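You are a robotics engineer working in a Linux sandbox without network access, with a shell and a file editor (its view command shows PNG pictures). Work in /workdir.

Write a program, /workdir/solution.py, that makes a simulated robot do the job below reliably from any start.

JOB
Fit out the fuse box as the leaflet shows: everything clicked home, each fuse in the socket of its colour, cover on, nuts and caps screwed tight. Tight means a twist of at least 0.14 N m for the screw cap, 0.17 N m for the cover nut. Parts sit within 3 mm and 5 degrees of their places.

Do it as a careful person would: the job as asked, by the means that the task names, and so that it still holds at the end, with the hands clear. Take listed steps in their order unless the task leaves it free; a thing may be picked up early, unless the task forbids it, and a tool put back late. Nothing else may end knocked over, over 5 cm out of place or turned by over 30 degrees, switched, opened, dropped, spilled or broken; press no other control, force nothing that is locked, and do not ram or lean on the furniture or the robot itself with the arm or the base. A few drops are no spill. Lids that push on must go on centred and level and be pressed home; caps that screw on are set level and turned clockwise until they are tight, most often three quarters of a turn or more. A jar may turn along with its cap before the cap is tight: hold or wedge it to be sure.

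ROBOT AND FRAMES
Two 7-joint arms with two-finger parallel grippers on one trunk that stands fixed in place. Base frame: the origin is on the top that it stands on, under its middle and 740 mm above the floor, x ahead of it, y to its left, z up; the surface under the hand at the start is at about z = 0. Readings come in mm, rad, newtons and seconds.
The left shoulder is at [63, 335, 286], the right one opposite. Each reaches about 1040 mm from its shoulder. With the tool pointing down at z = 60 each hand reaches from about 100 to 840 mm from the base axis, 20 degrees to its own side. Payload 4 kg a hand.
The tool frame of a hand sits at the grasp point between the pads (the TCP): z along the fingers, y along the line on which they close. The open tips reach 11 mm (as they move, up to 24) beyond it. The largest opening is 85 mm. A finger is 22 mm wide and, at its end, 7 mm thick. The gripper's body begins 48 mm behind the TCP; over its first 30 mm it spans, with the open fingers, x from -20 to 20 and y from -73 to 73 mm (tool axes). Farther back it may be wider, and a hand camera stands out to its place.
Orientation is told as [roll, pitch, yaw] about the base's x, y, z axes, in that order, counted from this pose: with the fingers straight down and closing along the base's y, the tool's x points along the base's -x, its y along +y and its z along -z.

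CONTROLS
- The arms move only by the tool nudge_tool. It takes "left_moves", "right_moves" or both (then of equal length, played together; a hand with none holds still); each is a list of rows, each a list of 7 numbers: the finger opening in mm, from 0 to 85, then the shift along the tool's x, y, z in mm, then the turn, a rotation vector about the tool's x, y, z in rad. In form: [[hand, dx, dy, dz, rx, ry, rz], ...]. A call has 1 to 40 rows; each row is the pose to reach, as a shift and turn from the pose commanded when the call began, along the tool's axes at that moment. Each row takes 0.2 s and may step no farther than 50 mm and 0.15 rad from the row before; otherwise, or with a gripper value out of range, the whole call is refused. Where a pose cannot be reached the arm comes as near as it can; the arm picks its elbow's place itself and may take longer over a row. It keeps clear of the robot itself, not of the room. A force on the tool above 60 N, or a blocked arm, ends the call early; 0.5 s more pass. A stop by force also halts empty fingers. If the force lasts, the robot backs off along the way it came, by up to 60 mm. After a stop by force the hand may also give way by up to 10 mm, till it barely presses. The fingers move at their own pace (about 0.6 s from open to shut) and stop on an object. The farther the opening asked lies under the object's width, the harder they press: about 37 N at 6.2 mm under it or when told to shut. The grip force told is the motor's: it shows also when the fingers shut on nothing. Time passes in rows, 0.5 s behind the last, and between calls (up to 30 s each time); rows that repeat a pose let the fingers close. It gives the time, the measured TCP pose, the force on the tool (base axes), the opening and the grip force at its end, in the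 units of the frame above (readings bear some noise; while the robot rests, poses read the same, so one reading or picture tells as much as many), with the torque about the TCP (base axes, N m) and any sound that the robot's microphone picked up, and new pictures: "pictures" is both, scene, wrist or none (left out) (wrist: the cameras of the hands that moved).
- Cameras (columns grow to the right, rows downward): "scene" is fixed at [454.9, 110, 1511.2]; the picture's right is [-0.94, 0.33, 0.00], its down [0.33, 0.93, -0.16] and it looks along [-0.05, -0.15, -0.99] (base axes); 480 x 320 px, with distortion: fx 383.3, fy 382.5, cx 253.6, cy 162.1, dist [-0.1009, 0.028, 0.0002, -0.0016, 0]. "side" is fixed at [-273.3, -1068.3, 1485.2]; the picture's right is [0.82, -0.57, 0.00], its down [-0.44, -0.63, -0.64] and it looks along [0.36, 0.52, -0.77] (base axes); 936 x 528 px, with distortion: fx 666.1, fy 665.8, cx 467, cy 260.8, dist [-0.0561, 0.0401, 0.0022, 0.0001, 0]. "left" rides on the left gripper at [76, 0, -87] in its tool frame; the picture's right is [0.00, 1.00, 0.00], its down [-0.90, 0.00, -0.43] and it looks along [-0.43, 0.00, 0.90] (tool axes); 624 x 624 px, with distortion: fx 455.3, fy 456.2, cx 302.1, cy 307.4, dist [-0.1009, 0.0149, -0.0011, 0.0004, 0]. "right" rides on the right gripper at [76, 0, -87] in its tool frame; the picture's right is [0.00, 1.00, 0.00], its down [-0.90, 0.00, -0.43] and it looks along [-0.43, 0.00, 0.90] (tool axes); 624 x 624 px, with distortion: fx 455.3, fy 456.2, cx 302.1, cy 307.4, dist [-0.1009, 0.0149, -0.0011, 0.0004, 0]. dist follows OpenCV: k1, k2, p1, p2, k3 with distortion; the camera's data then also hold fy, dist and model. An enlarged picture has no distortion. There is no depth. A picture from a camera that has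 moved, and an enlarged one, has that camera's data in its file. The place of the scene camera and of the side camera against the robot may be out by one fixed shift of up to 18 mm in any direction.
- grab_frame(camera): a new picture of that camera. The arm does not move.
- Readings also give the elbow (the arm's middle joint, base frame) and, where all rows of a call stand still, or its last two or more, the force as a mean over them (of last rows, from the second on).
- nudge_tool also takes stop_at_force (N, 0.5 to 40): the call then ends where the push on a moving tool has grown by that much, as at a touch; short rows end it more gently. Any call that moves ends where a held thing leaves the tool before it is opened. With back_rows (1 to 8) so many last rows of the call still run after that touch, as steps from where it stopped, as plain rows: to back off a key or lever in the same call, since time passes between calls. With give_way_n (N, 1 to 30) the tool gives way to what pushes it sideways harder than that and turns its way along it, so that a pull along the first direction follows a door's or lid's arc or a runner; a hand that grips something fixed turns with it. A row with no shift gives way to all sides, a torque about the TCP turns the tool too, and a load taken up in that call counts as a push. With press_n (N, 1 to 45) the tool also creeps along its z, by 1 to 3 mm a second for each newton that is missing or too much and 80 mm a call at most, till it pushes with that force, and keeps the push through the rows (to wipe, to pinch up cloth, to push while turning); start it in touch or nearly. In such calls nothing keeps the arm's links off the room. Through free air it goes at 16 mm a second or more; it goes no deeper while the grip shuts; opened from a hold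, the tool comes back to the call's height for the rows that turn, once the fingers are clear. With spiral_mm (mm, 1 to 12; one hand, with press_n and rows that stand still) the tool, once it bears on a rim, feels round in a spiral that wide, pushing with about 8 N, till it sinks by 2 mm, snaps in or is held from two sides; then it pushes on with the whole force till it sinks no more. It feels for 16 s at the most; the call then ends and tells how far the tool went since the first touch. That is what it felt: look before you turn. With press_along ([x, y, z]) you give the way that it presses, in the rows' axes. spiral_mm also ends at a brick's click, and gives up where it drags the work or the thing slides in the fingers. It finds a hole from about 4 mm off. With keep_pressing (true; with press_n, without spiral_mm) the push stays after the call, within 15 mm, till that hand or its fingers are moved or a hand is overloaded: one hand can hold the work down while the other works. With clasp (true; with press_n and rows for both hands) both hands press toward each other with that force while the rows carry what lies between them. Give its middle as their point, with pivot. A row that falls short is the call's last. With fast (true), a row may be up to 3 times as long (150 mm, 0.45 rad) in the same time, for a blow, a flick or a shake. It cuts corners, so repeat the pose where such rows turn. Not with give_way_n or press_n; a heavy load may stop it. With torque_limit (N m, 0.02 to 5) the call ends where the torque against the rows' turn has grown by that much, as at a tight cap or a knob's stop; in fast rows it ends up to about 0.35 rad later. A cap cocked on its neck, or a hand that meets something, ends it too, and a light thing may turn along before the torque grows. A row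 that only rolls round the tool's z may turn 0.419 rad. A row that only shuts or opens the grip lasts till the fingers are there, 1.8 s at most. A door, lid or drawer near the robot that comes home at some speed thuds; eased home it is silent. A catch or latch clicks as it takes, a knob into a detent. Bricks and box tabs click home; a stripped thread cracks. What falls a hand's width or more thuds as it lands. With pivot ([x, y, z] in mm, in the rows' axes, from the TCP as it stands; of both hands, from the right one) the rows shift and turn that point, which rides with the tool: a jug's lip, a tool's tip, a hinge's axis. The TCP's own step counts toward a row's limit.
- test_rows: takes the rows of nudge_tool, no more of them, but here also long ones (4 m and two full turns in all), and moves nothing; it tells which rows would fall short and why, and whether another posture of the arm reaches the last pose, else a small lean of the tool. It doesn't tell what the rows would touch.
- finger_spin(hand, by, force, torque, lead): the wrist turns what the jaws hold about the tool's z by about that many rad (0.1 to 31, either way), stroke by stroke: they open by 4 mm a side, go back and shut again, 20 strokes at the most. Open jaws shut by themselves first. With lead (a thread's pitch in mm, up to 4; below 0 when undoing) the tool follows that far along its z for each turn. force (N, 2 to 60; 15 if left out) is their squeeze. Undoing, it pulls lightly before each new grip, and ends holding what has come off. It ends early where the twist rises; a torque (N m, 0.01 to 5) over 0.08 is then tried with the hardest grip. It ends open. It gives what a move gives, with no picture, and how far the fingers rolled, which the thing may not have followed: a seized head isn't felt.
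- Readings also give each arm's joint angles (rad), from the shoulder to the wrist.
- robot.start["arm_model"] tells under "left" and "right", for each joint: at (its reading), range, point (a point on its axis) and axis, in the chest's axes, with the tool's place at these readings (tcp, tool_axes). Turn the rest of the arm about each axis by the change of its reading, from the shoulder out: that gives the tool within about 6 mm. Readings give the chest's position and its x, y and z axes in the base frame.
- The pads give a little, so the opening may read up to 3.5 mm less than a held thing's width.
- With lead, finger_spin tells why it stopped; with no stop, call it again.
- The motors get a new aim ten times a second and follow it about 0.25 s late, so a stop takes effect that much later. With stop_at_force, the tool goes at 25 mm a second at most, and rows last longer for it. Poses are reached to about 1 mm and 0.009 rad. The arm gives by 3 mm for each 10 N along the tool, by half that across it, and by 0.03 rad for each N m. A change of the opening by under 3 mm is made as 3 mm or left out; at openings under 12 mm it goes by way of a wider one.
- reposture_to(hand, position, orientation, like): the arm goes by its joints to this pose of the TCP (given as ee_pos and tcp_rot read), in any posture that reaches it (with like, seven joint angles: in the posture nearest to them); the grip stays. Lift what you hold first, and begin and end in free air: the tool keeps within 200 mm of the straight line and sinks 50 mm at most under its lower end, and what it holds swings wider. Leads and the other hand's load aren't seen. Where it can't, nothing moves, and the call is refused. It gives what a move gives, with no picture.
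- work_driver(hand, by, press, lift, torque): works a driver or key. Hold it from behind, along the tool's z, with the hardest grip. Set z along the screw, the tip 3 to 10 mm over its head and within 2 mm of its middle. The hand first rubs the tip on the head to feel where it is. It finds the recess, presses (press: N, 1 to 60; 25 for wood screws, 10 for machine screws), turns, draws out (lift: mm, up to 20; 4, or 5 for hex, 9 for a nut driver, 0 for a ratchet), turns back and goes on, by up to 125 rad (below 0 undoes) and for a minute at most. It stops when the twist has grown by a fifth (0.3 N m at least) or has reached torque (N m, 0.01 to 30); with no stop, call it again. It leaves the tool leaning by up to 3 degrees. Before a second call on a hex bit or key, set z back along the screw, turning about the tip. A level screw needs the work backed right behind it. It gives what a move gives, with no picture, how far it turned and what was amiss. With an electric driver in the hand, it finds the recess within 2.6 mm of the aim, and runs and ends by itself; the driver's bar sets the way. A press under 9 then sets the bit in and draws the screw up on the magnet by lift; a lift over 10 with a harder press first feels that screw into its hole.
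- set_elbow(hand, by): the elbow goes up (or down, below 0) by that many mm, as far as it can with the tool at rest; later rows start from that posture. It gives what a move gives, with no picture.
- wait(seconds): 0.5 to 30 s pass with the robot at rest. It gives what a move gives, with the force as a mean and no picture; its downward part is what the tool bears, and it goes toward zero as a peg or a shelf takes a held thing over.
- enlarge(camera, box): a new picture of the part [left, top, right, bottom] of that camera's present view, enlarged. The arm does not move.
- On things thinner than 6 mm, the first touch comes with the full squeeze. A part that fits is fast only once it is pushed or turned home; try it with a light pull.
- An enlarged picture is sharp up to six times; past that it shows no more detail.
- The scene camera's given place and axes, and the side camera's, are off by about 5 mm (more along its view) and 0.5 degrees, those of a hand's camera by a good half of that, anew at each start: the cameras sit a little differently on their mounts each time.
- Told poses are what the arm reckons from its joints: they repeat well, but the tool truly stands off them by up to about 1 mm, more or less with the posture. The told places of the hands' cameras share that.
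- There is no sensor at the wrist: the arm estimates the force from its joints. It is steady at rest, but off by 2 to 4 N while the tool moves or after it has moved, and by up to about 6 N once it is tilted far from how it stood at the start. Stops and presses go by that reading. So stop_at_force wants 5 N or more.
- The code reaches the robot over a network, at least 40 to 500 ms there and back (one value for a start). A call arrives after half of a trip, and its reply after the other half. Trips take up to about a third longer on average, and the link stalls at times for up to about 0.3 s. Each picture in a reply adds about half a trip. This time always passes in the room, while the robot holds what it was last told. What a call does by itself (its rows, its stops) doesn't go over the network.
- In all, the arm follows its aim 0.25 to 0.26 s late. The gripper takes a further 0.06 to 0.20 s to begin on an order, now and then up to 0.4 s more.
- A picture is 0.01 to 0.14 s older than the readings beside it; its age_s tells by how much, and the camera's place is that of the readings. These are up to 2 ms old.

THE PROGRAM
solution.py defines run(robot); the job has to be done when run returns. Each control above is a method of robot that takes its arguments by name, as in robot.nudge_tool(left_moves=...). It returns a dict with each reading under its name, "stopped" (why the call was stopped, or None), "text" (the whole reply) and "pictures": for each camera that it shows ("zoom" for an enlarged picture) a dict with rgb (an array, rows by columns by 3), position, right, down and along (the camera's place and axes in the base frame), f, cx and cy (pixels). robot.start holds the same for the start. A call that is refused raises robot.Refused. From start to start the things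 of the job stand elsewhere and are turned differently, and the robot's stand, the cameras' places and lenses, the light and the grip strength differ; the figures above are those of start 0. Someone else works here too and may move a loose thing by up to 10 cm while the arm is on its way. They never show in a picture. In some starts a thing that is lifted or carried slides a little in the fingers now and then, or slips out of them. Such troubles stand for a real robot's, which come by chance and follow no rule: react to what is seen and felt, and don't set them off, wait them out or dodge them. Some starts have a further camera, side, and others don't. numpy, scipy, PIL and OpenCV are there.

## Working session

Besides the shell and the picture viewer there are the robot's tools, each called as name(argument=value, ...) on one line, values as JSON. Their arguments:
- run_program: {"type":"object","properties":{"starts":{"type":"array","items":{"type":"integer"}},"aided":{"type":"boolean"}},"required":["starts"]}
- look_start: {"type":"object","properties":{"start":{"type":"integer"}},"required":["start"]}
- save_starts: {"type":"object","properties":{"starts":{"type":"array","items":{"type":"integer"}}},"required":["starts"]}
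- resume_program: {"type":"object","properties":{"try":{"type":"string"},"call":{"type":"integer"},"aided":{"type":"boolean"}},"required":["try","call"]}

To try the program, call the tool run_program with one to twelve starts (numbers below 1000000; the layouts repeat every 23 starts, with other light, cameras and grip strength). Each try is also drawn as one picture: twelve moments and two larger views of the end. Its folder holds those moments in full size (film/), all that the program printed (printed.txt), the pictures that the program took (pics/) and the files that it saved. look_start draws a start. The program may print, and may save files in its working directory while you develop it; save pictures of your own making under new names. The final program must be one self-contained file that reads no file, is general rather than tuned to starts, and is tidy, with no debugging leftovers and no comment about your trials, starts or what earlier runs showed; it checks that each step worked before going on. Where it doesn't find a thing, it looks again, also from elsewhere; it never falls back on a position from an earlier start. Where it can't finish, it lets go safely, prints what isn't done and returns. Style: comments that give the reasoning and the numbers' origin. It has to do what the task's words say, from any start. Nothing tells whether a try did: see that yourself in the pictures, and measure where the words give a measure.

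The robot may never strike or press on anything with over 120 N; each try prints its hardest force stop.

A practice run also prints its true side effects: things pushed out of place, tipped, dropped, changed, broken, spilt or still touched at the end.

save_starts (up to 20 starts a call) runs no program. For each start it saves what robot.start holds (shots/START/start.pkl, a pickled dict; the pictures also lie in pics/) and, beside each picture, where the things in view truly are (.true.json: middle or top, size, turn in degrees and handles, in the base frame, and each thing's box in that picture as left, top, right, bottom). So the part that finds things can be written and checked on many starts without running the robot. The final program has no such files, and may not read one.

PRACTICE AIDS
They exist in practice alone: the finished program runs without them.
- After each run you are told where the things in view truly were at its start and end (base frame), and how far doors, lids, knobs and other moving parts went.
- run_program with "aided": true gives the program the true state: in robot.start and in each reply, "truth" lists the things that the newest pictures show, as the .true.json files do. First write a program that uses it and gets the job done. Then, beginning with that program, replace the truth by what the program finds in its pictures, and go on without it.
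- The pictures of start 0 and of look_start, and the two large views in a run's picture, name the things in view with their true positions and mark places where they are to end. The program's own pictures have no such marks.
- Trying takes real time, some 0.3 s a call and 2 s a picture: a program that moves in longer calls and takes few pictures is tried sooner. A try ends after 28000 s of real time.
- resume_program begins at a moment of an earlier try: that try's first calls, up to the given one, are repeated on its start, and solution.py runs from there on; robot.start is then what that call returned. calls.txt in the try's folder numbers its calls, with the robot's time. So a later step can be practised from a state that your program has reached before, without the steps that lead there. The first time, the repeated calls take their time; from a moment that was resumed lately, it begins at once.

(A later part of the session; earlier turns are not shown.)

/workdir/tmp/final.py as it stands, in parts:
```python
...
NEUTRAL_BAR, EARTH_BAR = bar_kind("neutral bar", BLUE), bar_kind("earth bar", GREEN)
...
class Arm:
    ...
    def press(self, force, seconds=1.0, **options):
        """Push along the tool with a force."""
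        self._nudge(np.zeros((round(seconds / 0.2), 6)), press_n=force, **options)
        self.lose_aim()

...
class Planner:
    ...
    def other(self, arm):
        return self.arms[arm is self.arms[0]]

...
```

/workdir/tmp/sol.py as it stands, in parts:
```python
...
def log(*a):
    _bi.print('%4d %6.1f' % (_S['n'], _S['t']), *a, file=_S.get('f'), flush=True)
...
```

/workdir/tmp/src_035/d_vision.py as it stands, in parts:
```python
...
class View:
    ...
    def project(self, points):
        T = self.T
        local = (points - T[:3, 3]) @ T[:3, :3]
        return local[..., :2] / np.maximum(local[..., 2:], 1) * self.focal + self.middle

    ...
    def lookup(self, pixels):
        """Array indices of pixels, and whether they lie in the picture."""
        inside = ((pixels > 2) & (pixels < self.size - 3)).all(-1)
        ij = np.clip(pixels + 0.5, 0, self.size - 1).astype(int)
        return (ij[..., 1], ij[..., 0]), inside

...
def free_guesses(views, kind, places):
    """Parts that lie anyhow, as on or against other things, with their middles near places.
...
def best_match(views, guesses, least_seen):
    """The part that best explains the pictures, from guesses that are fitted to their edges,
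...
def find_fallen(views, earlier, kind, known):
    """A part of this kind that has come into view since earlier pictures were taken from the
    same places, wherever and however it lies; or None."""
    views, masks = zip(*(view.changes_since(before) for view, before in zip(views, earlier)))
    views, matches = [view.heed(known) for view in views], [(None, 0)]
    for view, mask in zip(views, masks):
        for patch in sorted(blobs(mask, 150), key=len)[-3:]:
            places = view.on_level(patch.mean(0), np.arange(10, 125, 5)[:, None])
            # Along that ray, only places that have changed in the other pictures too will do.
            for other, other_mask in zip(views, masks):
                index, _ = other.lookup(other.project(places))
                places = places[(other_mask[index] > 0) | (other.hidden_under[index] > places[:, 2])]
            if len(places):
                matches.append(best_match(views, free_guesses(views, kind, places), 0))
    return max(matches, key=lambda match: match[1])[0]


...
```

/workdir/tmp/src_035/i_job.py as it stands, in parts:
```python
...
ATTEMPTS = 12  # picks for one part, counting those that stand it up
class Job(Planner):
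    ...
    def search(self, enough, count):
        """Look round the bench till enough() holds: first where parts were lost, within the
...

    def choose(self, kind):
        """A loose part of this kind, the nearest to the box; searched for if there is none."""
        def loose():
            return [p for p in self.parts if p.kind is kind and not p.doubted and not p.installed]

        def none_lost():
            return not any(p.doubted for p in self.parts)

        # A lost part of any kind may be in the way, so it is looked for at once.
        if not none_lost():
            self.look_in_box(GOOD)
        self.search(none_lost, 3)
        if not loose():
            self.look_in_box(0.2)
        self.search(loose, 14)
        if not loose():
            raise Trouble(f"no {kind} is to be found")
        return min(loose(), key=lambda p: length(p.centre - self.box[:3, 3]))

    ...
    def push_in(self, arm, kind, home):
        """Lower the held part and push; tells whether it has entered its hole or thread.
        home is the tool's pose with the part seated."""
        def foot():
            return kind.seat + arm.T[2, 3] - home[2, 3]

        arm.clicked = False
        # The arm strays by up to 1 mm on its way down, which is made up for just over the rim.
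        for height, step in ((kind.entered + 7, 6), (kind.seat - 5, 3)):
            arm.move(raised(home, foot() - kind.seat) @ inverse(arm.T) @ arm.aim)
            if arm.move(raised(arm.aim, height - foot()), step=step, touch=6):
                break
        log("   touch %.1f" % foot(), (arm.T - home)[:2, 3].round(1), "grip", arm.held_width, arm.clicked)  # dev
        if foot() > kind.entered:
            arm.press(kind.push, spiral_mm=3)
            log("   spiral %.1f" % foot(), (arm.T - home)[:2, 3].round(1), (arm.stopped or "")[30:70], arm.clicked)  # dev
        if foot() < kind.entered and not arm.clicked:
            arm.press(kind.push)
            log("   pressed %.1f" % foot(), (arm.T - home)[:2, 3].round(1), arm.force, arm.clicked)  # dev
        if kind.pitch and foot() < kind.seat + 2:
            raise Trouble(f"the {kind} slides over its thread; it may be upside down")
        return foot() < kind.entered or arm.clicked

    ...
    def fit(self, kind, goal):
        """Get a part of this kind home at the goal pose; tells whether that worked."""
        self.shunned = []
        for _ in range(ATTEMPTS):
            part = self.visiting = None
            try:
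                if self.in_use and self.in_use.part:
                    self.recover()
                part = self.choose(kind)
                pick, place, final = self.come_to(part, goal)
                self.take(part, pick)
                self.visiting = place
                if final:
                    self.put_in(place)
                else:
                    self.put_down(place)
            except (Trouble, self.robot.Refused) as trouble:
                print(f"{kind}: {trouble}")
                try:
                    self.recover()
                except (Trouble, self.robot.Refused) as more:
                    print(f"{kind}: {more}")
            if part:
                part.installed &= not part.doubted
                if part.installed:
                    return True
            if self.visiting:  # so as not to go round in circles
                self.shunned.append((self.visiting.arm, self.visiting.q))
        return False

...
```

View /workdir/tmp/m.png

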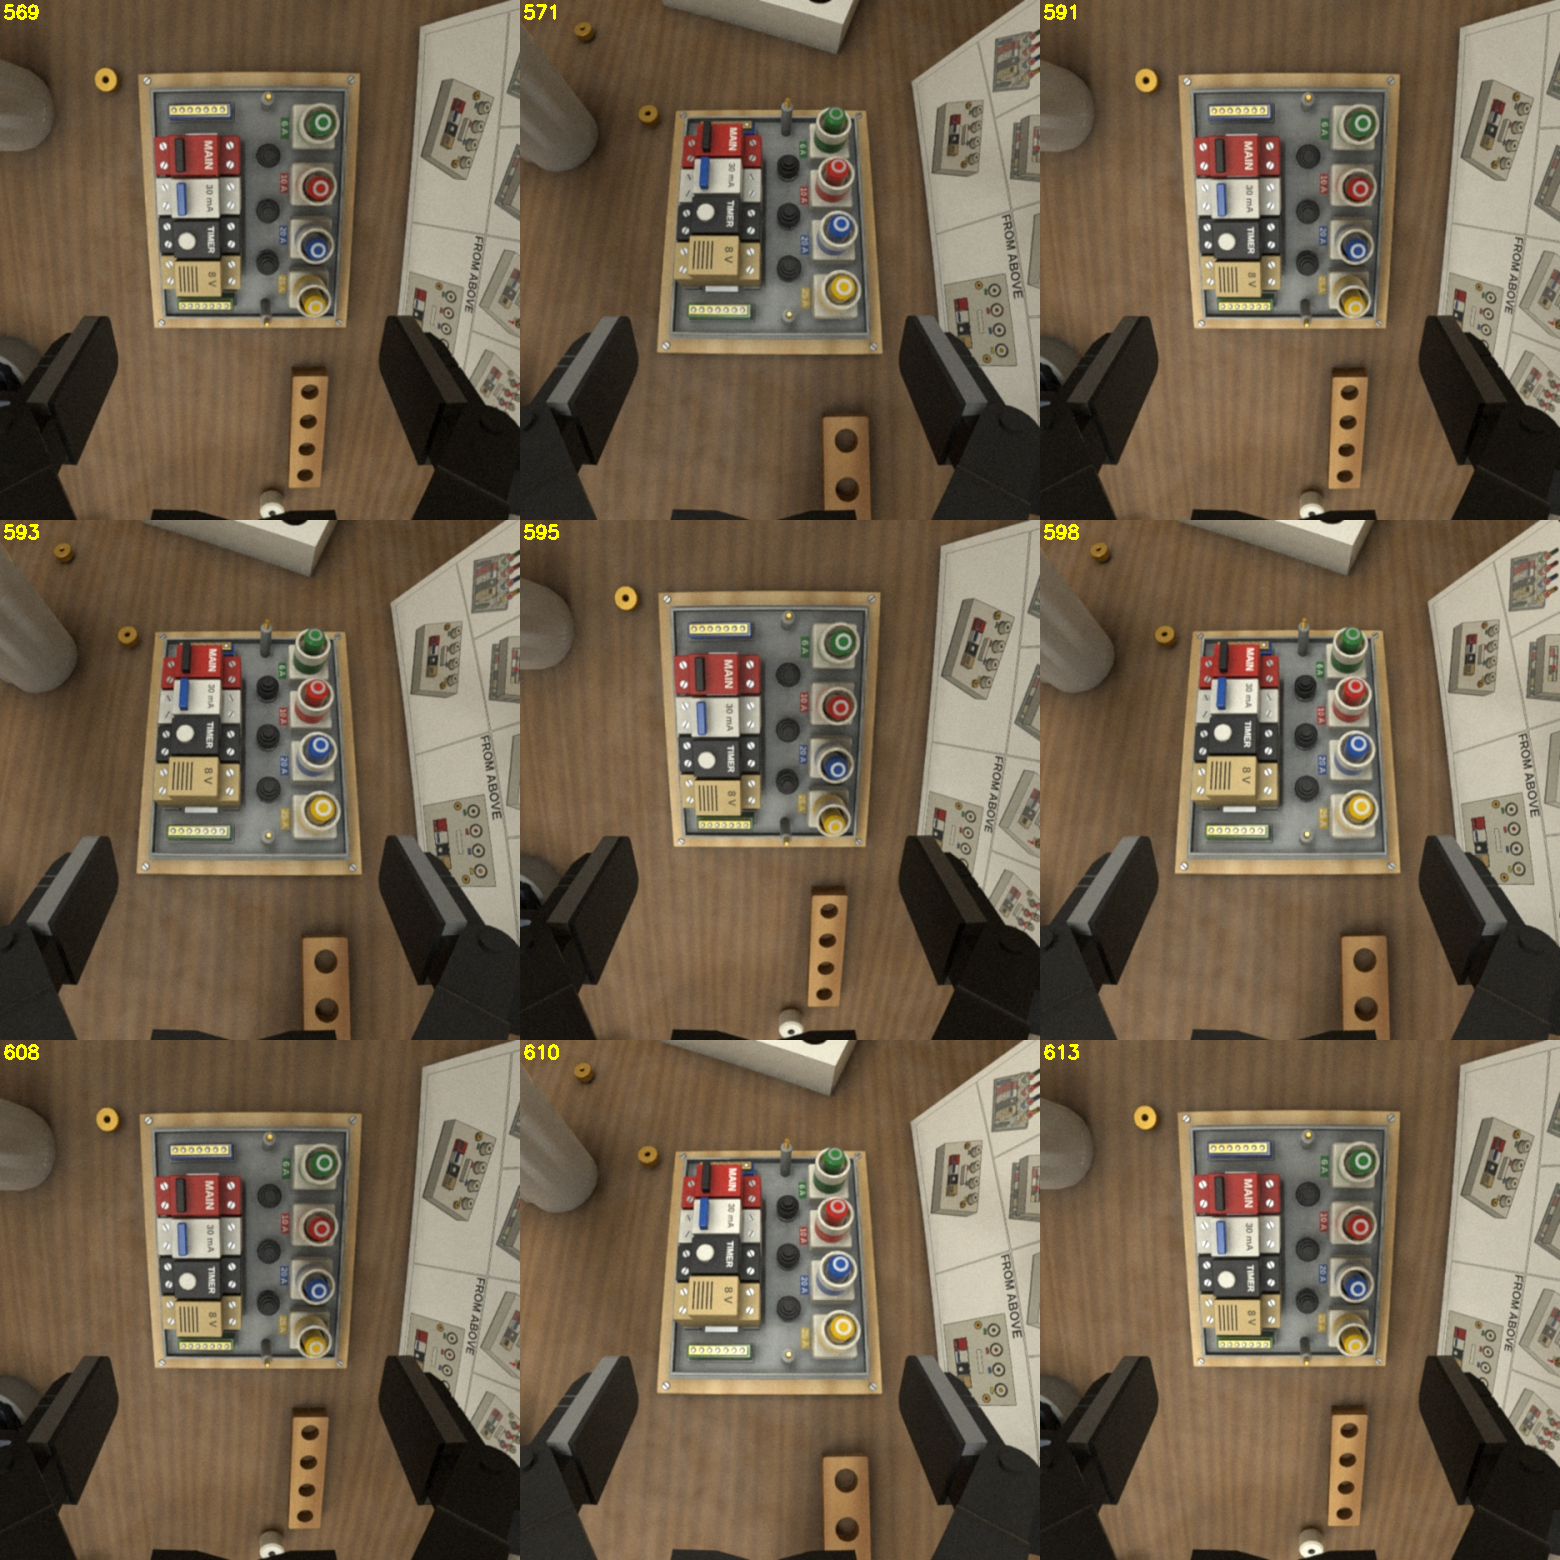

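```bash
cd /workdir; python - <<'E'
def sub(f,a,b):
    s=open(f).read(); assert s.count(a)==1,(f,a,s.count(a)); open(f,'w').write(s.replace(a,b))
sub('src/d_vision.py','''                matches.append(best_match(views, free_guesses(views, kind, places), 0))
''','''                part, explained = best_match(views, free_guesses(views, kind, places), 0)
                # A corner that juts into a picture fits almost any pose, so the middle has to be in one.
                if part and any(other.lookup(other.project(part.centre))[1] for other in views):
                    matches.append((part, explained))
''')
sub('src/i_job.py','''    def choose(self, kind):
''','''    def choose(self, kind, bench_first):
''')
sub('src/i_job.py','''        # A lost part of any kind may be in the way, so it is looked for at once.
''','''        # A lost part of any kind may be in the way, so it is looked for at once.
        if bench_first:
            self.search(none_lost, 9)
''')
sub('src/i_job.py','''        for _ in range(ATTEMPTS):
''','''        for attempt in range(ATTEMPTS):
''')
sub('src/i_job.py','''                part = self.choose(kind)
''','''                # The same pictures of the box may mislead again and again, so now and then the bench goes first.
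                part = self.choose(kind, bench_first=attempt in (4, 8))
''')
sub('src/i_job.py','''        if foot() > kind.entered:
            arm.press(kind.push, spiral_mm=3)
''','''        # A bar's close edges can be mixed up, which makes it seem up to 4 mm lower in the fingers
        # than it is.  The pocket's rim would then pass for its floor, so a bar always feels its way.
        if foot() > kind.entered or kind in (EARTH_BAR, NEUTRAL_BAR) and not arm.clicked:
            arm.press(kind.push, spiral_mm=3)
''')
E
cd tmp; bash final.sh; python lint.py; awk 'length>120' final.py | head; diff final_035.py final.py; python t81.py; grep -n "choose" dev.py; bash build.sh STEPS=5 LIMIT=1500; cp sol.py ../solution.py
```

```text
  2176  14957 113703 tmp/final.py
unused def run 2164
unused global _ 295
947c947,950
<                 matches.append(best_match(views, free_guesses(views, kind, places), 0))
---
>                 part, explained = best_match(views, free_guesses(views, kind, places), 0)
>                 # A corner that juts into a picture fits almost any pose, so the middle has to be in one.
>                 if part and any(other.lookup(other.project(part.centre))[1] for other in views):
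>                     matches.append((part, explained))
1870c1873
<     def choose(self, kind):
---
>     def choose(self, kind, bench_first):
1878a1882,1883
>         if bench_first:
>             self.search(none_lost, 9)
2020c2025,2027
<         if foot() > kind.entered:
---
>         # A bar's close edges can be mixed up, which makes it seem up to 4 mm lower in the fingers
>         # than it is.  The pocket's rim would then pass for its floor, so a bar always feels its way.
>         if foot() > kind.entered or kind in (EARTH_BAR, NEUTRAL_BAR) and not arm.clicked:
2118c2125
<         for _ in range(ATTEMPTS):
---
>         for attempt in range(ATTEMPTS):
2123c2130,2131
<                 part = self.choose(kind)
---
>                 # The same pictures of the box may mislead again and again, so now and then the bench goes first.
>                 part = self.choose(kind, bench_first=attempt in (4, 8))
[325.32510287 212.70863377   3.67423592]
[325.1436626  212.73054596   3.81606526] 0.6358672826543469
583   find_parts []
583   find_parts []
583 585 (array([405.57, 375.78, -64.67]), array([-162.78,   80.96,  -64.67]), array([ 0.38, -0.27,  0.88]), np.float64(0.1568627450980392), [np.float64(0.0), np.float64(0.028122815889739795)]) 11.851662635803223
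587   find_parts []
587   find_parts []
587 589 None 9.192585945129395
591   find_parts []
591   find_parts []
591 593 (array([409.32, 376.61, -66.01]), array([-163.6 ,   84.72,  -66.01]), array([ 0.41, -0.33,  0.85]), np.float64(0.03875495705961658), [np.float64(0.0), np.float64(0.06040577632552762)]) 11.463205814361572
600   find_parts []
600   find_parts []
600 602 None 12.154080867767334
604   find_parts []
604   find_parts []
604 606 None 3.5705153942108154
608   find_parts []
608   find_parts []
608 610 (array([329.58, 584.87, -63.41]), array([-372.13,    5.65,  -63.41]), array([-0.75,  0.07,  0.65]), np.float64(0.17123287671232876), [np.float64(0.0), np.float64(0.12590361831207603)]) 9.86992359161377
615   find_parts []
615   find_parts []
615 617 (array([325.78, 602.62,  40.63]), array([-389.88,    1.91,   40.63]), array([ 0.02, -0.02,  1.  ]), np.float64(0.7492537313432835), [np.float64(0.1165891985346523), np.float64(0.7569890900402768)]) 23.40541934967041
[(array([326.1 , 603.7 ,  35.09]), np.float64(0.8041543026706232))]
```

run_program(starts=[4602,4604,4608,215,1071])

```text
start 4602: the program ran to its end; ended at 539 s after 226 calls; force stops 0; side effects: none; picture: runs/037_start4602/film.png
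truly, at the start (base frame, mm): bottle fuse middle [504.0, -26.0, 25.0], turned -26.0 degrees; bottle fuse middle [148.0, -168.0, 25.0], turned -166.0 degrees; bottle fuse middle [489.0, -400.0, 25.0], turned -65.0 degrees; bottle fuse middle [676.0, -199.0, 25.0], turned 155.0 degrees; fuse box cover middle [397.0, 393.0, 35.0], turned -90.0 degrees; screw cap middle [266.0, -241.0, 17.0], turned -90.0 degrees; screw cap middle [419.0, -396.0, 17.0], turned 107.0 degrees; screw cap middle [347.0, -191.0, 17.0], turned 153.0 degrees; screw cap middle [373.0, -299.0, 17.0], turned 15.0 degrees; main switch middle [289.0, -464.0, 18.0], turned -82.0 degrees; earth-leakage breaker middle [59.0, -114.0, 18.0], turned -36.0 degrees; staircase timer middle [273.0, -337.0, 18.0], turned 7.0 degrees; bell transformer middle [262.0, -138.0, 18.0], turned 1.0 degrees; neutral bar middle [542.0, -236.0, 7.0], turned -166.0 degrees; earth bar middle [149.0, 25.0, 7.0], turned -42.0 degrees; cable grommet middle [131.0, 395.0, 13.0], turned -103.0 degrees
truly, at the end (base frame, mm): bottle fuse middle [504.0, -26.0, 25.0], turned -26.0 degrees; bottle fuse middle [148.0, -168.0, 25.0], turned -166.0 degrees; bottle fuse middle [489.0, -400.0, 25.0], turned -65.0 degrees; bottle fuse middle [676.0, -199.0, 25.0], turned 155.0 degrees; fuse box cover middle [397.0, 393.0, 35.0], turned -90.0 degrees; screw cap middle [266.0, -241.0, 17.0], turned -90.0 degrees; screw cap middle [419.0, -396.0, 17.0], turned 107.0 degrees; screw cap middle [347.0, -191.0, 17.0], turned 153.0 degrees; screw cap middle [373.0, -299.0, 17.0], turned 15.0 degrees; main switch middle [289.0, -464.0, 18.0], turned -82.0 degrees; earth-leakage breaker middle [59.0, -114.0, 18.0], turned -36.0 degrees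; staircase timer middle [273.0, -337.0, 18.0], turned 7.0 degrees; bell transformer middle [262.0, -138.0, 18.0], turned 1.0 degrees; neutral bar middle [325.0, 168.0, 30.0], turned 90.0 degrees; earth bar middle [325.0, -38.0, 30.0], turned -90.0 degrees; cable grommet middle [395.0, 7.0, 30.0], turned -58.0 degrees
224 Not done: main switch, earth-leakage breaker, timer, bell transformer, green fuse, red fuse, blue fuse, yellow fuse, cover, nut, nut, cap, cap, cap, cap
226 END sim 539 real 742

start 4604: the program ran to its end; ended at 511 s after 231 calls; force stops 0; side effects: none; picture: runs/037_start4604/film.png
truly, at the start (base frame, mm): bottle fuse middle [510.0, -215.0, 25.0], turned 170.0 degrees; bottle fuse middle [340.0, -281.0, 25.0], turned -156.0 degrees; bottle fuse middle [355.0, -93.0, 25.0], turned 7.0 degrees; bottle fuse middle [602.0, -94.0, 25.0], turned 102.0 degrees; fuse box cover middle [420.0, 493.0, 35.0], turned -88.0 degrees; screw cap middle [354.0, 2.0, 17.0], turned -91.0 degrees; screw cap middle [594.0, -143.0, 17.0], turned 76.0 degrees; screw cap middle [102.0, 1.0, 17.0], turned -151.0 degrees; screw cap middle [579.0, -251.0, 17.0], turned -33.0 degrees; main switch middle [325.0, -172.0, 18.0], turned -118.0 degrees; earth-leakage breaker middle [203.0, -11.0, 18.0], turned -113.0 degrees; staircase timer middle [198.0, -265.0, 18.0], turned 20.0 degrees; bell transformer middle [441.0, -336.0, 18.0], turned -19.0 degrees; neutral bar middle [250.0, -103.0, 7.0], turned 173.0 degrees; earth bar middle [92.0, -117.0, 7.0], turned 90.0 degrees; cable grommet middle [159.0, 408.0, 13.0], turned -90.0 degrees
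truly, at the end (base frame, mm): bottle fuse middle [510.0, -215.0, 25.0], turned 170.0 degrees; bottle fuse middle [340.0, -281.0, 25.0], turned -156.0 degrees; bottle fuse middle [355.0, -93.0, 25.0], turned 7.0 degrees; bottle fuse middle [602.0, -94.0, 25.0], turned 102.0 degrees; fuse box cover middle [420.0, 493.0, 35.0], turned -88.0 degrees; screw cap middle [354.0, 2.0, 17.0], turned -91.0 degrees; screw cap middle [594.0, -143.0, 17.0], turned 76.0 degrees; screw cap middle [102.0, 1.0, 17.0], turned -151.0 degrees; screw cap middle [579.0, -251.0, 17.0], turned -33.0 degrees; main switch middle [325.0, -172.0, 18.0], turned -118.0 degrees; earth-leakage breaker middle [203.0, -11.0, 18.0], turned -113.0 degrees; staircase timer middle [198.0, -265.0, 18.0], turned 20.0 degrees; bell transformer middle [441.0, -336.0, 18.0], turned -19.0 degrees; neutral bar middle [325.0, 268.0, 30.0], turned 90.0 degrees; earth bar middle [325.0, 62.0, 30.0], turned 90.0 degrees; cable grommet middle [395.0, 165.0, 30.0], turned 126.0 degrees
229 Not done: main switch, earth-leakage breaker, timer, bell transformer, green fuse, red fuse, blue fuse, yellow fuse, cover, nut, nut, cap, cap, cap, cap
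231 END sim 510 real 710

start 4608: the program ran to its end; ended at 669 s after 291 calls; force stops 0; side effects: none; picture: runs/037_start4608/film.png
truly, at the start (base frame, mm): bottle fuse middle [509.0, -267.0, 25.0], turned 104.0 degrees; bottle fuse middle [246.0, -79.0, 25.0], turned 79.0 degrees; bottle fuse middle [297.0, -359.0, 25.0], turned 81.0 degrees; bottle fuse middle [540.0, -423.0, 25.0], turned 119.0 degrees; fuse box cover middle [444.0, 398.0, 35.0], turned 100.0 degrees; screw cap middle [632.0, -265.0, 17.0], turned -47.0 degrees; screw cap middle [363.0, -366.0, 17.0], turned 143.0 degrees; screw cap middle [566.0, -235.0, 17.0], turned 132.0 degrees; screw cap middle [530.0, -167.0, 17.0], turned -169.0 degrees; main switch middle [412.0, -469.0, 18.0], turned 69.0 degrees; earth-leakage breaker middle [334.0, -181.0, 38.0], turned -96.0 degrees; staircase timer middle [207.0, -416.0, 18.0], turned -79.0 degrees; bell transformer middle [362.0, -255.0, 34.0], turned -106.0 degrees; neutral bar middle [115.0, -61.0, 7.0], turned 91.0 degrees; earth bar middle [155.0, -166.0, 7.0], turned -63.0 degrees; cable grommet middle [252.0, 412.0, 13.0], turned -141.0 degrees
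truly, at the end (base frame, mm): bottle fuse middle [509.0, -267.0, 25.0], turned 104.0 degrees; bottle fuse middle [246.0, -79.0, 25.0], turned 79.0 degrees; bottle fuse middle [297.0, -359.0, 25.0], turned 81.0 degrees; bottle fuse middle [540.0, -423.0, 25.0], turned 119.0 degrees; fuse box cover middle [444.0, 398.0, 35.0], turned 100.0 degrees; screw cap middle [632.0, -265.0, 17.0], turned -47.0 degrees; screw cap middle [363.0, -366.0, 17.0], turned 143.0 degrees; screw cap middle [566.0, -235.0, 17.0], turned 132.0 degrees; screw cap middle [530.0, -167.0, 17.0], turned -169.0 degrees; main switch middle [412.0, -469.0, 18.0], turned 69.0 degrees; earth-leakage breaker middle [334.0, -181.0, 38.0], turned -96.0 degrees; staircase timer middle [207.0, -416.0, 18.0], turned -79.0 degrees; bell transformer middle [362.0, -255.0, 34.0], turned -106.0 degrees; neutral bar middle [325.0, 118.0, 30.0], turned 90.0 degrees; earth bar middle [325.0, -88.0, 30.0], turned -90.0 degrees; cable grommet middle [395.0, -43.0, 30.0], turned -64.0 degrees
289 Not done: main switch, earth-leakage breaker, timer, bell transformer, green fuse, red fuse, blue fuse, yellow fuse, cover, nut, nut, cap, cap, cap, cap
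291 END sim 669 real 929

start 215: the program ran to its end; ended at 528 s after 235 calls; force stops 0; side effects: none; picture: runs/037_start215/film.png
truly, at the start (base frame, mm): bottle fuse middle [509.0, -267.0, 25.0], turned 104.0 degrees; bottle fuse middle [246.0, -79.0, 25.0], turned 79.0 degrees; bottle fuse middle [297.0, -359.0, 25.0], turned 81.0 degrees; bottle fuse middle [540.0, -423.0, 25.0], turned 119.0 degrees; fuse box cover middle [444.0, 398.0, 35.0], turned 100.0 degrees; screw cap middle [632.0, -265.0, 17.0], turned -47.0 degrees; screw cap middle [363.0, -366.0, 17.0], turned 143.0 degrees; screw cap middle [566.0, -235.0, 17.0], turned 132.0 degrees; screw cap middle [530.0, -167.0, 17.0], turned -169.0 degrees; main switch middle [412.0, -469.0, 18.0], turned 69.0 degrees; earth-leakage breaker middle [334.0, -181.0, 38.0], turned -96.0 degrees; staircase timer middle [207.0, -416.0, 18.0], turned -79.0 degrees; bell transformer middle [362.0, -255.0, 34.0], turned -106.0 degrees; neutral bar middle [115.0, -61.0, 7.0], turned 91.0 degrees; earth bar middle [155.0, -166.0, 7.0], turned -63.0 degrees; cable grommet middle [252.0, 412.0, 13.0], turned -141.0 degrees
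truly, at the end (base frame, mm): bottle fuse middle [509.0, -267.0, 25.0], turned 104.0 degrees; bottle fuse middle [246.0, -79.0, 25.0], turned 79.0 degrees; bottle fuse middle [297.0, -359.0, 25.0], turned 81.0 degrees; bottle fuse middle [540.0, -423.0, 25.0], turned 119.0 degrees; fuse box cover middle [444.0, 398.0, 35.0], turned 100.0 degrees; screw cap middle [632.0, -265.0, 17.0], turned -47.0 degrees; screw cap middle [363.0, -366.0, 17.0], turned 143.0 degrees; screw cap middle [566.0, -235.0, 17.0], turned 132.0 degrees; screw cap middle [530.0, -167.0, 17.0], turned -169.0 degrees; main switch middle [412.0, -469.0, 18.0], turned 69.0 degrees; earth-leakage breaker middle [334.0, -181.0, 38.0], turned -96.0 degrees; staircase timer middle [207.0, -416.0, 18.0], turned -79.0 degrees; bell transformer middle [362.0, -255.0, 34.0], turned -106.0 degrees; neutral bar middle [325.0, 118.0, 30.0], turned 90.0 degrees; earth bar middle [325.0, -88.0, 30.0], turned -90.0 degrees; cable grommet middle [395.0, -43.0, 30.0], turned -65.0 degrees
233 Not done: main switch, earth-leakage breaker, timer, bell transformer, green fuse, red fuse, blue fuse, yellow fuse, cover, nut, nut, cap, cap, cap, cap
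235 END sim 528 real 745

start 1071: the program ran to its end; ended at 530 s after 235 calls; force stops 0; side effects: none; picture: runs/037_start1071/film.png
truly, at the start (base frame, mm): bottle fuse middle [211.0, -188.0, 25.0], turned 57.0 degrees; bottle fuse middle [540.0, -444.0, 25.0], turned -40.0 degrees; bottle fuse middle [169.0, -172.0, 25.0], turned 79.0 degrees; bottle fuse middle [265.0, -239.0, 25.0], turned 140.0 degrees; fuse box cover middle [470.0, 364.0, 35.0], turned -1.0 degrees; screw cap middle [175.0, -92.0, 17.0], turned -153.0 degrees; screw cap middle [517.0, -275.0, 17.0], turned -89.0 degrees; screw cap middle [510.0, -494.0, 17.0], turned -6.0 degrees; screw cap middle [157.0, -326.0, 17.0], turned -104.0 degrees; main switch middle [340.0, -345.0, 18.0], turned -53.0 degrees; earth-leakage breaker middle [337.0, -246.0, 18.0], turned 91.0 degrees; staircase timer middle [333.0, -496.0, 18.0], turned 99.0 degrees; bell transformer middle [602.0, -267.0, 18.0], turned 146.0 degrees; neutral bar middle [535.0, -361.0, 7.0], turned 45.0 degrees; earth bar middle [435.0, -485.0, 7.0], turned -131.0 degrees; cable grommet middle [220.0, 455.0, 13.0], turned -100.0 degrees
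truly, at the end (base frame, mm): bottle fuse middle [211.0, -188.0, 25.0], turned 57.0 degrees; bottle fuse middle [540.0, -444.0, 25.0], turned -40.0 degrees; bottle fuse middle [169.0, -172.0, 25.0], turned 79.0 degrees; bottle fuse middle [265.0, -239.0, 25.0], turned 140.0 degrees; fuse box cover middle [470.0, 364.0, 35.0], turned -1.0 degrees; screw cap middle [175.0, -92.0, 17.0], turned -153.0 degrees; screw cap middle [517.0, -275.0, 17.0], turned -89.0 degrees; screw cap middle [510.0, -494.0, 17.0], turned -6.0 degrees; screw cap middle [157.0, -326.0, 17.0], turned -104.0 degrees; main switch middle [340.0, -345.0, 18.0], turned -53.0 degrees; earth-leakage breaker middle [337.0, -246.0, 18.0], turned 91.0 degrees; staircase timer middle [333.0, -496.0, 18.0], turned 99.0 degrees; bell transformer middle [602.0, -267.0, 18.0], turned 146.0 degrees; neutral bar middle [325.0, 118.0, 30.0], turned -90.0 degrees; earth bar middle [325.0, -88.0, 30.0], turned -90.0 degrees; cable grommet middle [395.0, -43.0, 30.0], turned -55.0 degrees
233 Not done: main switch, earth-leakage breaker, timer, bell transformer, green fuse, red fuse, blue fuse, yellow fuse, cover, nut, nut, cap, cap, cap, cap
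235 END sim 530 real 749
```

```bash
cd /workdir; cp tmp/final_035.py solution.py; for f in runs/037*/log.txt; do echo == $f; sed -n '/STEP earth/,$p' $f | grep -E "STEP|held|tight|touch|spiral|pressed|crown|check|PRINT" | grep -v '!!' | cut -c1-150; done
```

```text
== runs/037_start1071/log.txt
 141  318.4 STEP earth bar real 495 cpu 75 MB 286
 170  387.0    held [ 1.32 -0.18 -0.8 ] [ 0. -0.  0.] support 0.66
 170  387.0    tight [ 0.81 -0.24 -0.  ] support 0.65
 174  391.8    touch 20.4 [-0.7 -0.5] grip 14.0 False
 175  402.7    spiral 16.8 [-1.2 -0.2]  it sank and bears again, or is held fro True
 182  412.4    check [-0.1  0.1  2.1] 0.014 support 0.57 ['0.44', '0.73']
 182  412.4 STEP neutral bar real 604 cpu 79 MB 286
 221  503.2    held [ 0.54 -0.13 -0.64] [-0. -0.  0.] support 0.67
 221  503.2    tight [ 0.09 -0.17 -0.  ] support 0.63
 225  508.1    touch 20.9 [-0.2  0.6] grip 14.0 False
 226  513.6    spiral 16.5 [-1.1 -0.4]  it sank and bears again, or is held fro True
 233  523.8    check [-0.2 -0.1  3.6] 0.003 support 0.75 ['0.66', '0.34']
 233  523.8 STEP main switch real 743 cpu 103 MB 286
 233  523.8 PRINT Not done: main switch, earth-leakage breaker, timer, bell transformer, green fuse, red fuse, blue fuse, yellow fuse, cover, nut, nut
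 235  530.2 PRINT END sim 530 real 749 
== runs/037_start215/log.txt
 121  267.8 STEP earth bar real 417 cpu 71 MB 287
 165  370.6    held [-1.71  0.14  2.1 ] [ 0.   0.  -0.1] support 0.69
 169  374.8    touch 19.2 [1.2 0.7] grip 14.0 False
 170  378.7    spiral 13.8 [-2.5  0.1]  it sank and bears again, or is held fro True
 177  389.2    check [ 0.6  0.1 -0.5] 0.001 support 0.82 ['0.56', '0.71']
 177  389.2 STEP neutral bar real 578 cpu 96 MB 287
 219  491.5    held [ 0.6   0.42 -0.9 ] [ 0. -0. -0.] support 0.77
 219  491.5    tight [-0.14  0.41 -0.  ] support 0.73
 223  495.9    touch 17.9 [0.6 0.4] grip 14.0 False
 224  504.8    spiral 16.6 [ 1.1 -0.7] it sank and bears again, or is held from True
 233  523.1    check [-0.2 -0.1  0.1] 0.000 support 0.82 ['0.74', '0.43']
 233  523.1 STEP main switch real 740 cpu 118 MB 287
 233  523.1 PRINT Not done: main switch, earth-leakage breaker, timer, bell transformer, green fuse, red fuse, blue fuse, yellow fuse, cover, nut, nut
 235  528.3 PRINT END sim 528 real 745 
== runs/037_start4602/log.txt
 139  332.6 STEP earth bar real 503 cpu 74 MB 293
 168  399.1    held [-1.17  0.2   2.12] [ 0. -0.  0.] support 0.72
 172  404.4    touch 18.0 [1.9 0.3] grip 14.0 False
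 173  414.0    spiral 14.0 [2.7 0.3]  it sank and bears again, or is held fro True
 180  426.6    check [ 0.3 -0.5  1.2] 0.005 support 0.52 ['0.65', '0.32']
 180  426.6 STEP neutral bar real 614 cpu 80 MB 293
 211  500.5    held [ 0.02 -0.11 -1.71] [-0.  0.  0.] support 0.81
 215  505.8    touch 19.4 [-0.   0.3] grip 14.0 False
 216  515.2    spiral 18.1 [-0.4 -0.6] it sank and bears again, or is held from True
 224  533.0    check [-0.6  1.5 -0.2] 0.004 support 0.68 ['0.70', '0.42']
 224  533.0 STEP main switch real 738 cpu 86 MB 293
 224  533.0 PRINT Not done: main switch, earth-leakage breaker, timer, bell transformer, green fuse, red fuse, blue fuse, yellow fuse, cover, nut, nut
 226  538.7 PRINT END sim 539 real 742 
== runs/037_start4604/log.txt
 140  310.9 STEP earth bar real 479 cpu 74 MB 287
 178  405.5    held [-0.62 -0.04 -1.19] [-0. -0.  0.] support 0.66
 178  405.5    tight [-1.33 -0.08 -0.  ] support 0.57
 182  410.5    touch 21.7 [-0.9  0. ] grip 14.0 False
 183  414.0    spiral 16.2 [1.5 0. ] it sank and bears again, or is held from True
 190  425.2    check [-0.6  0.2  0.2] 0.011 support 0.56 ['0.26', '0.73']
 190  425.2 STEP neutral bar real 616 cpu 87 MB 287
 217  480.1    held [-0.71  0.07 -1.73] [-0.  -0.   0.2] support 0.75
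 221  485.2    touch 19.0 [-0.1 -0.2] grip 14.0 False
 222  493.3    spiral 18.0 [ 0.6 -1.4] it sank and bears again, or is held from True
 229  505.0    check [-0.4  0.5 -1. ] 0.001 support 0.58 ['0.64', '0.23']
 229  505.0 STEP main switch real 706 cpu 92 MB 287
 229  505.0 PRINT Not done: main switch, earth-leakage breaker, timer, bell transformer, green fuse, red fuse, blue fuse, yellow fuse, cover, nut, nut
 231  510.5 PRINT END sim 510 real 710 
== runs/037_start4608/log.txt
 131  314.1 STEP earth bar real 512 cpu 106 MB 310
 175  419.2    held [-1.12 -0.01  1.11] [-0.   0.  -0.1] support 0.60
 175  419.2    tight [-0.75 -0.11 -0.  ] support 0.59
 179  423.5    touch 19.4 [-1.4 -0. ] grip 14.0 False
 180  427.0    spiral 15.8 [-1.9  0.1]  it sank and bears again, or is held fro True
 187  436.2    check [ 0.9  0.7 -2.5] 0.003 support 0.62 ['0.37', '0.67']
 187  436.2 STEP neutral bar real 665 cpu 134 MB 310
 209  496.7 PRINT neutral bar: the neutral bar has been moved
 232  552.9 PRINT neutral bar: the neutral bar slipped out of the fingers
 246  589.6 PRINT neutral bar: the neutral bar slipped out of the fingers
 277  647.2    held [ 0.02  0.21 -1.94] [ 0.   0.  -0.1] support 0.67
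 281  651.4    touch 21.8 [ 0.3 -0.1] grip 14.0 False
 282  654.2    spiral 17.9 [-0.2 -0.3]  it sank and bears again, or is held fro True
 289  663.6    check [-2.9  0.1  0.4] 0.001 support 0.66 ['0.57', '0.06']
 289  663.6 STEP main switch real 924 cpu 185 MB 314
 289  663.6 PRINT Not done: main switch, earth-leakage breaker, timer, bell transformer, green fuse, red fuse, blue fuse, yellow fuse, cover, nut, nut
 291  668.9 PRINT END sim 669 real 929 
```

```bash
cd /workdir; cp tmp/final.py solution.py; cp tmp/final.py tmp/final_038.py; rm -rf tmp/src_038; cp -r src tmp/src_038; grep -c "# dev\|log(" solution.py; grep -n "log(" solution.py | grep -v np.log; ls runs | grep -c "start71[3-5][0-9]$"
```

```text
4
0
```

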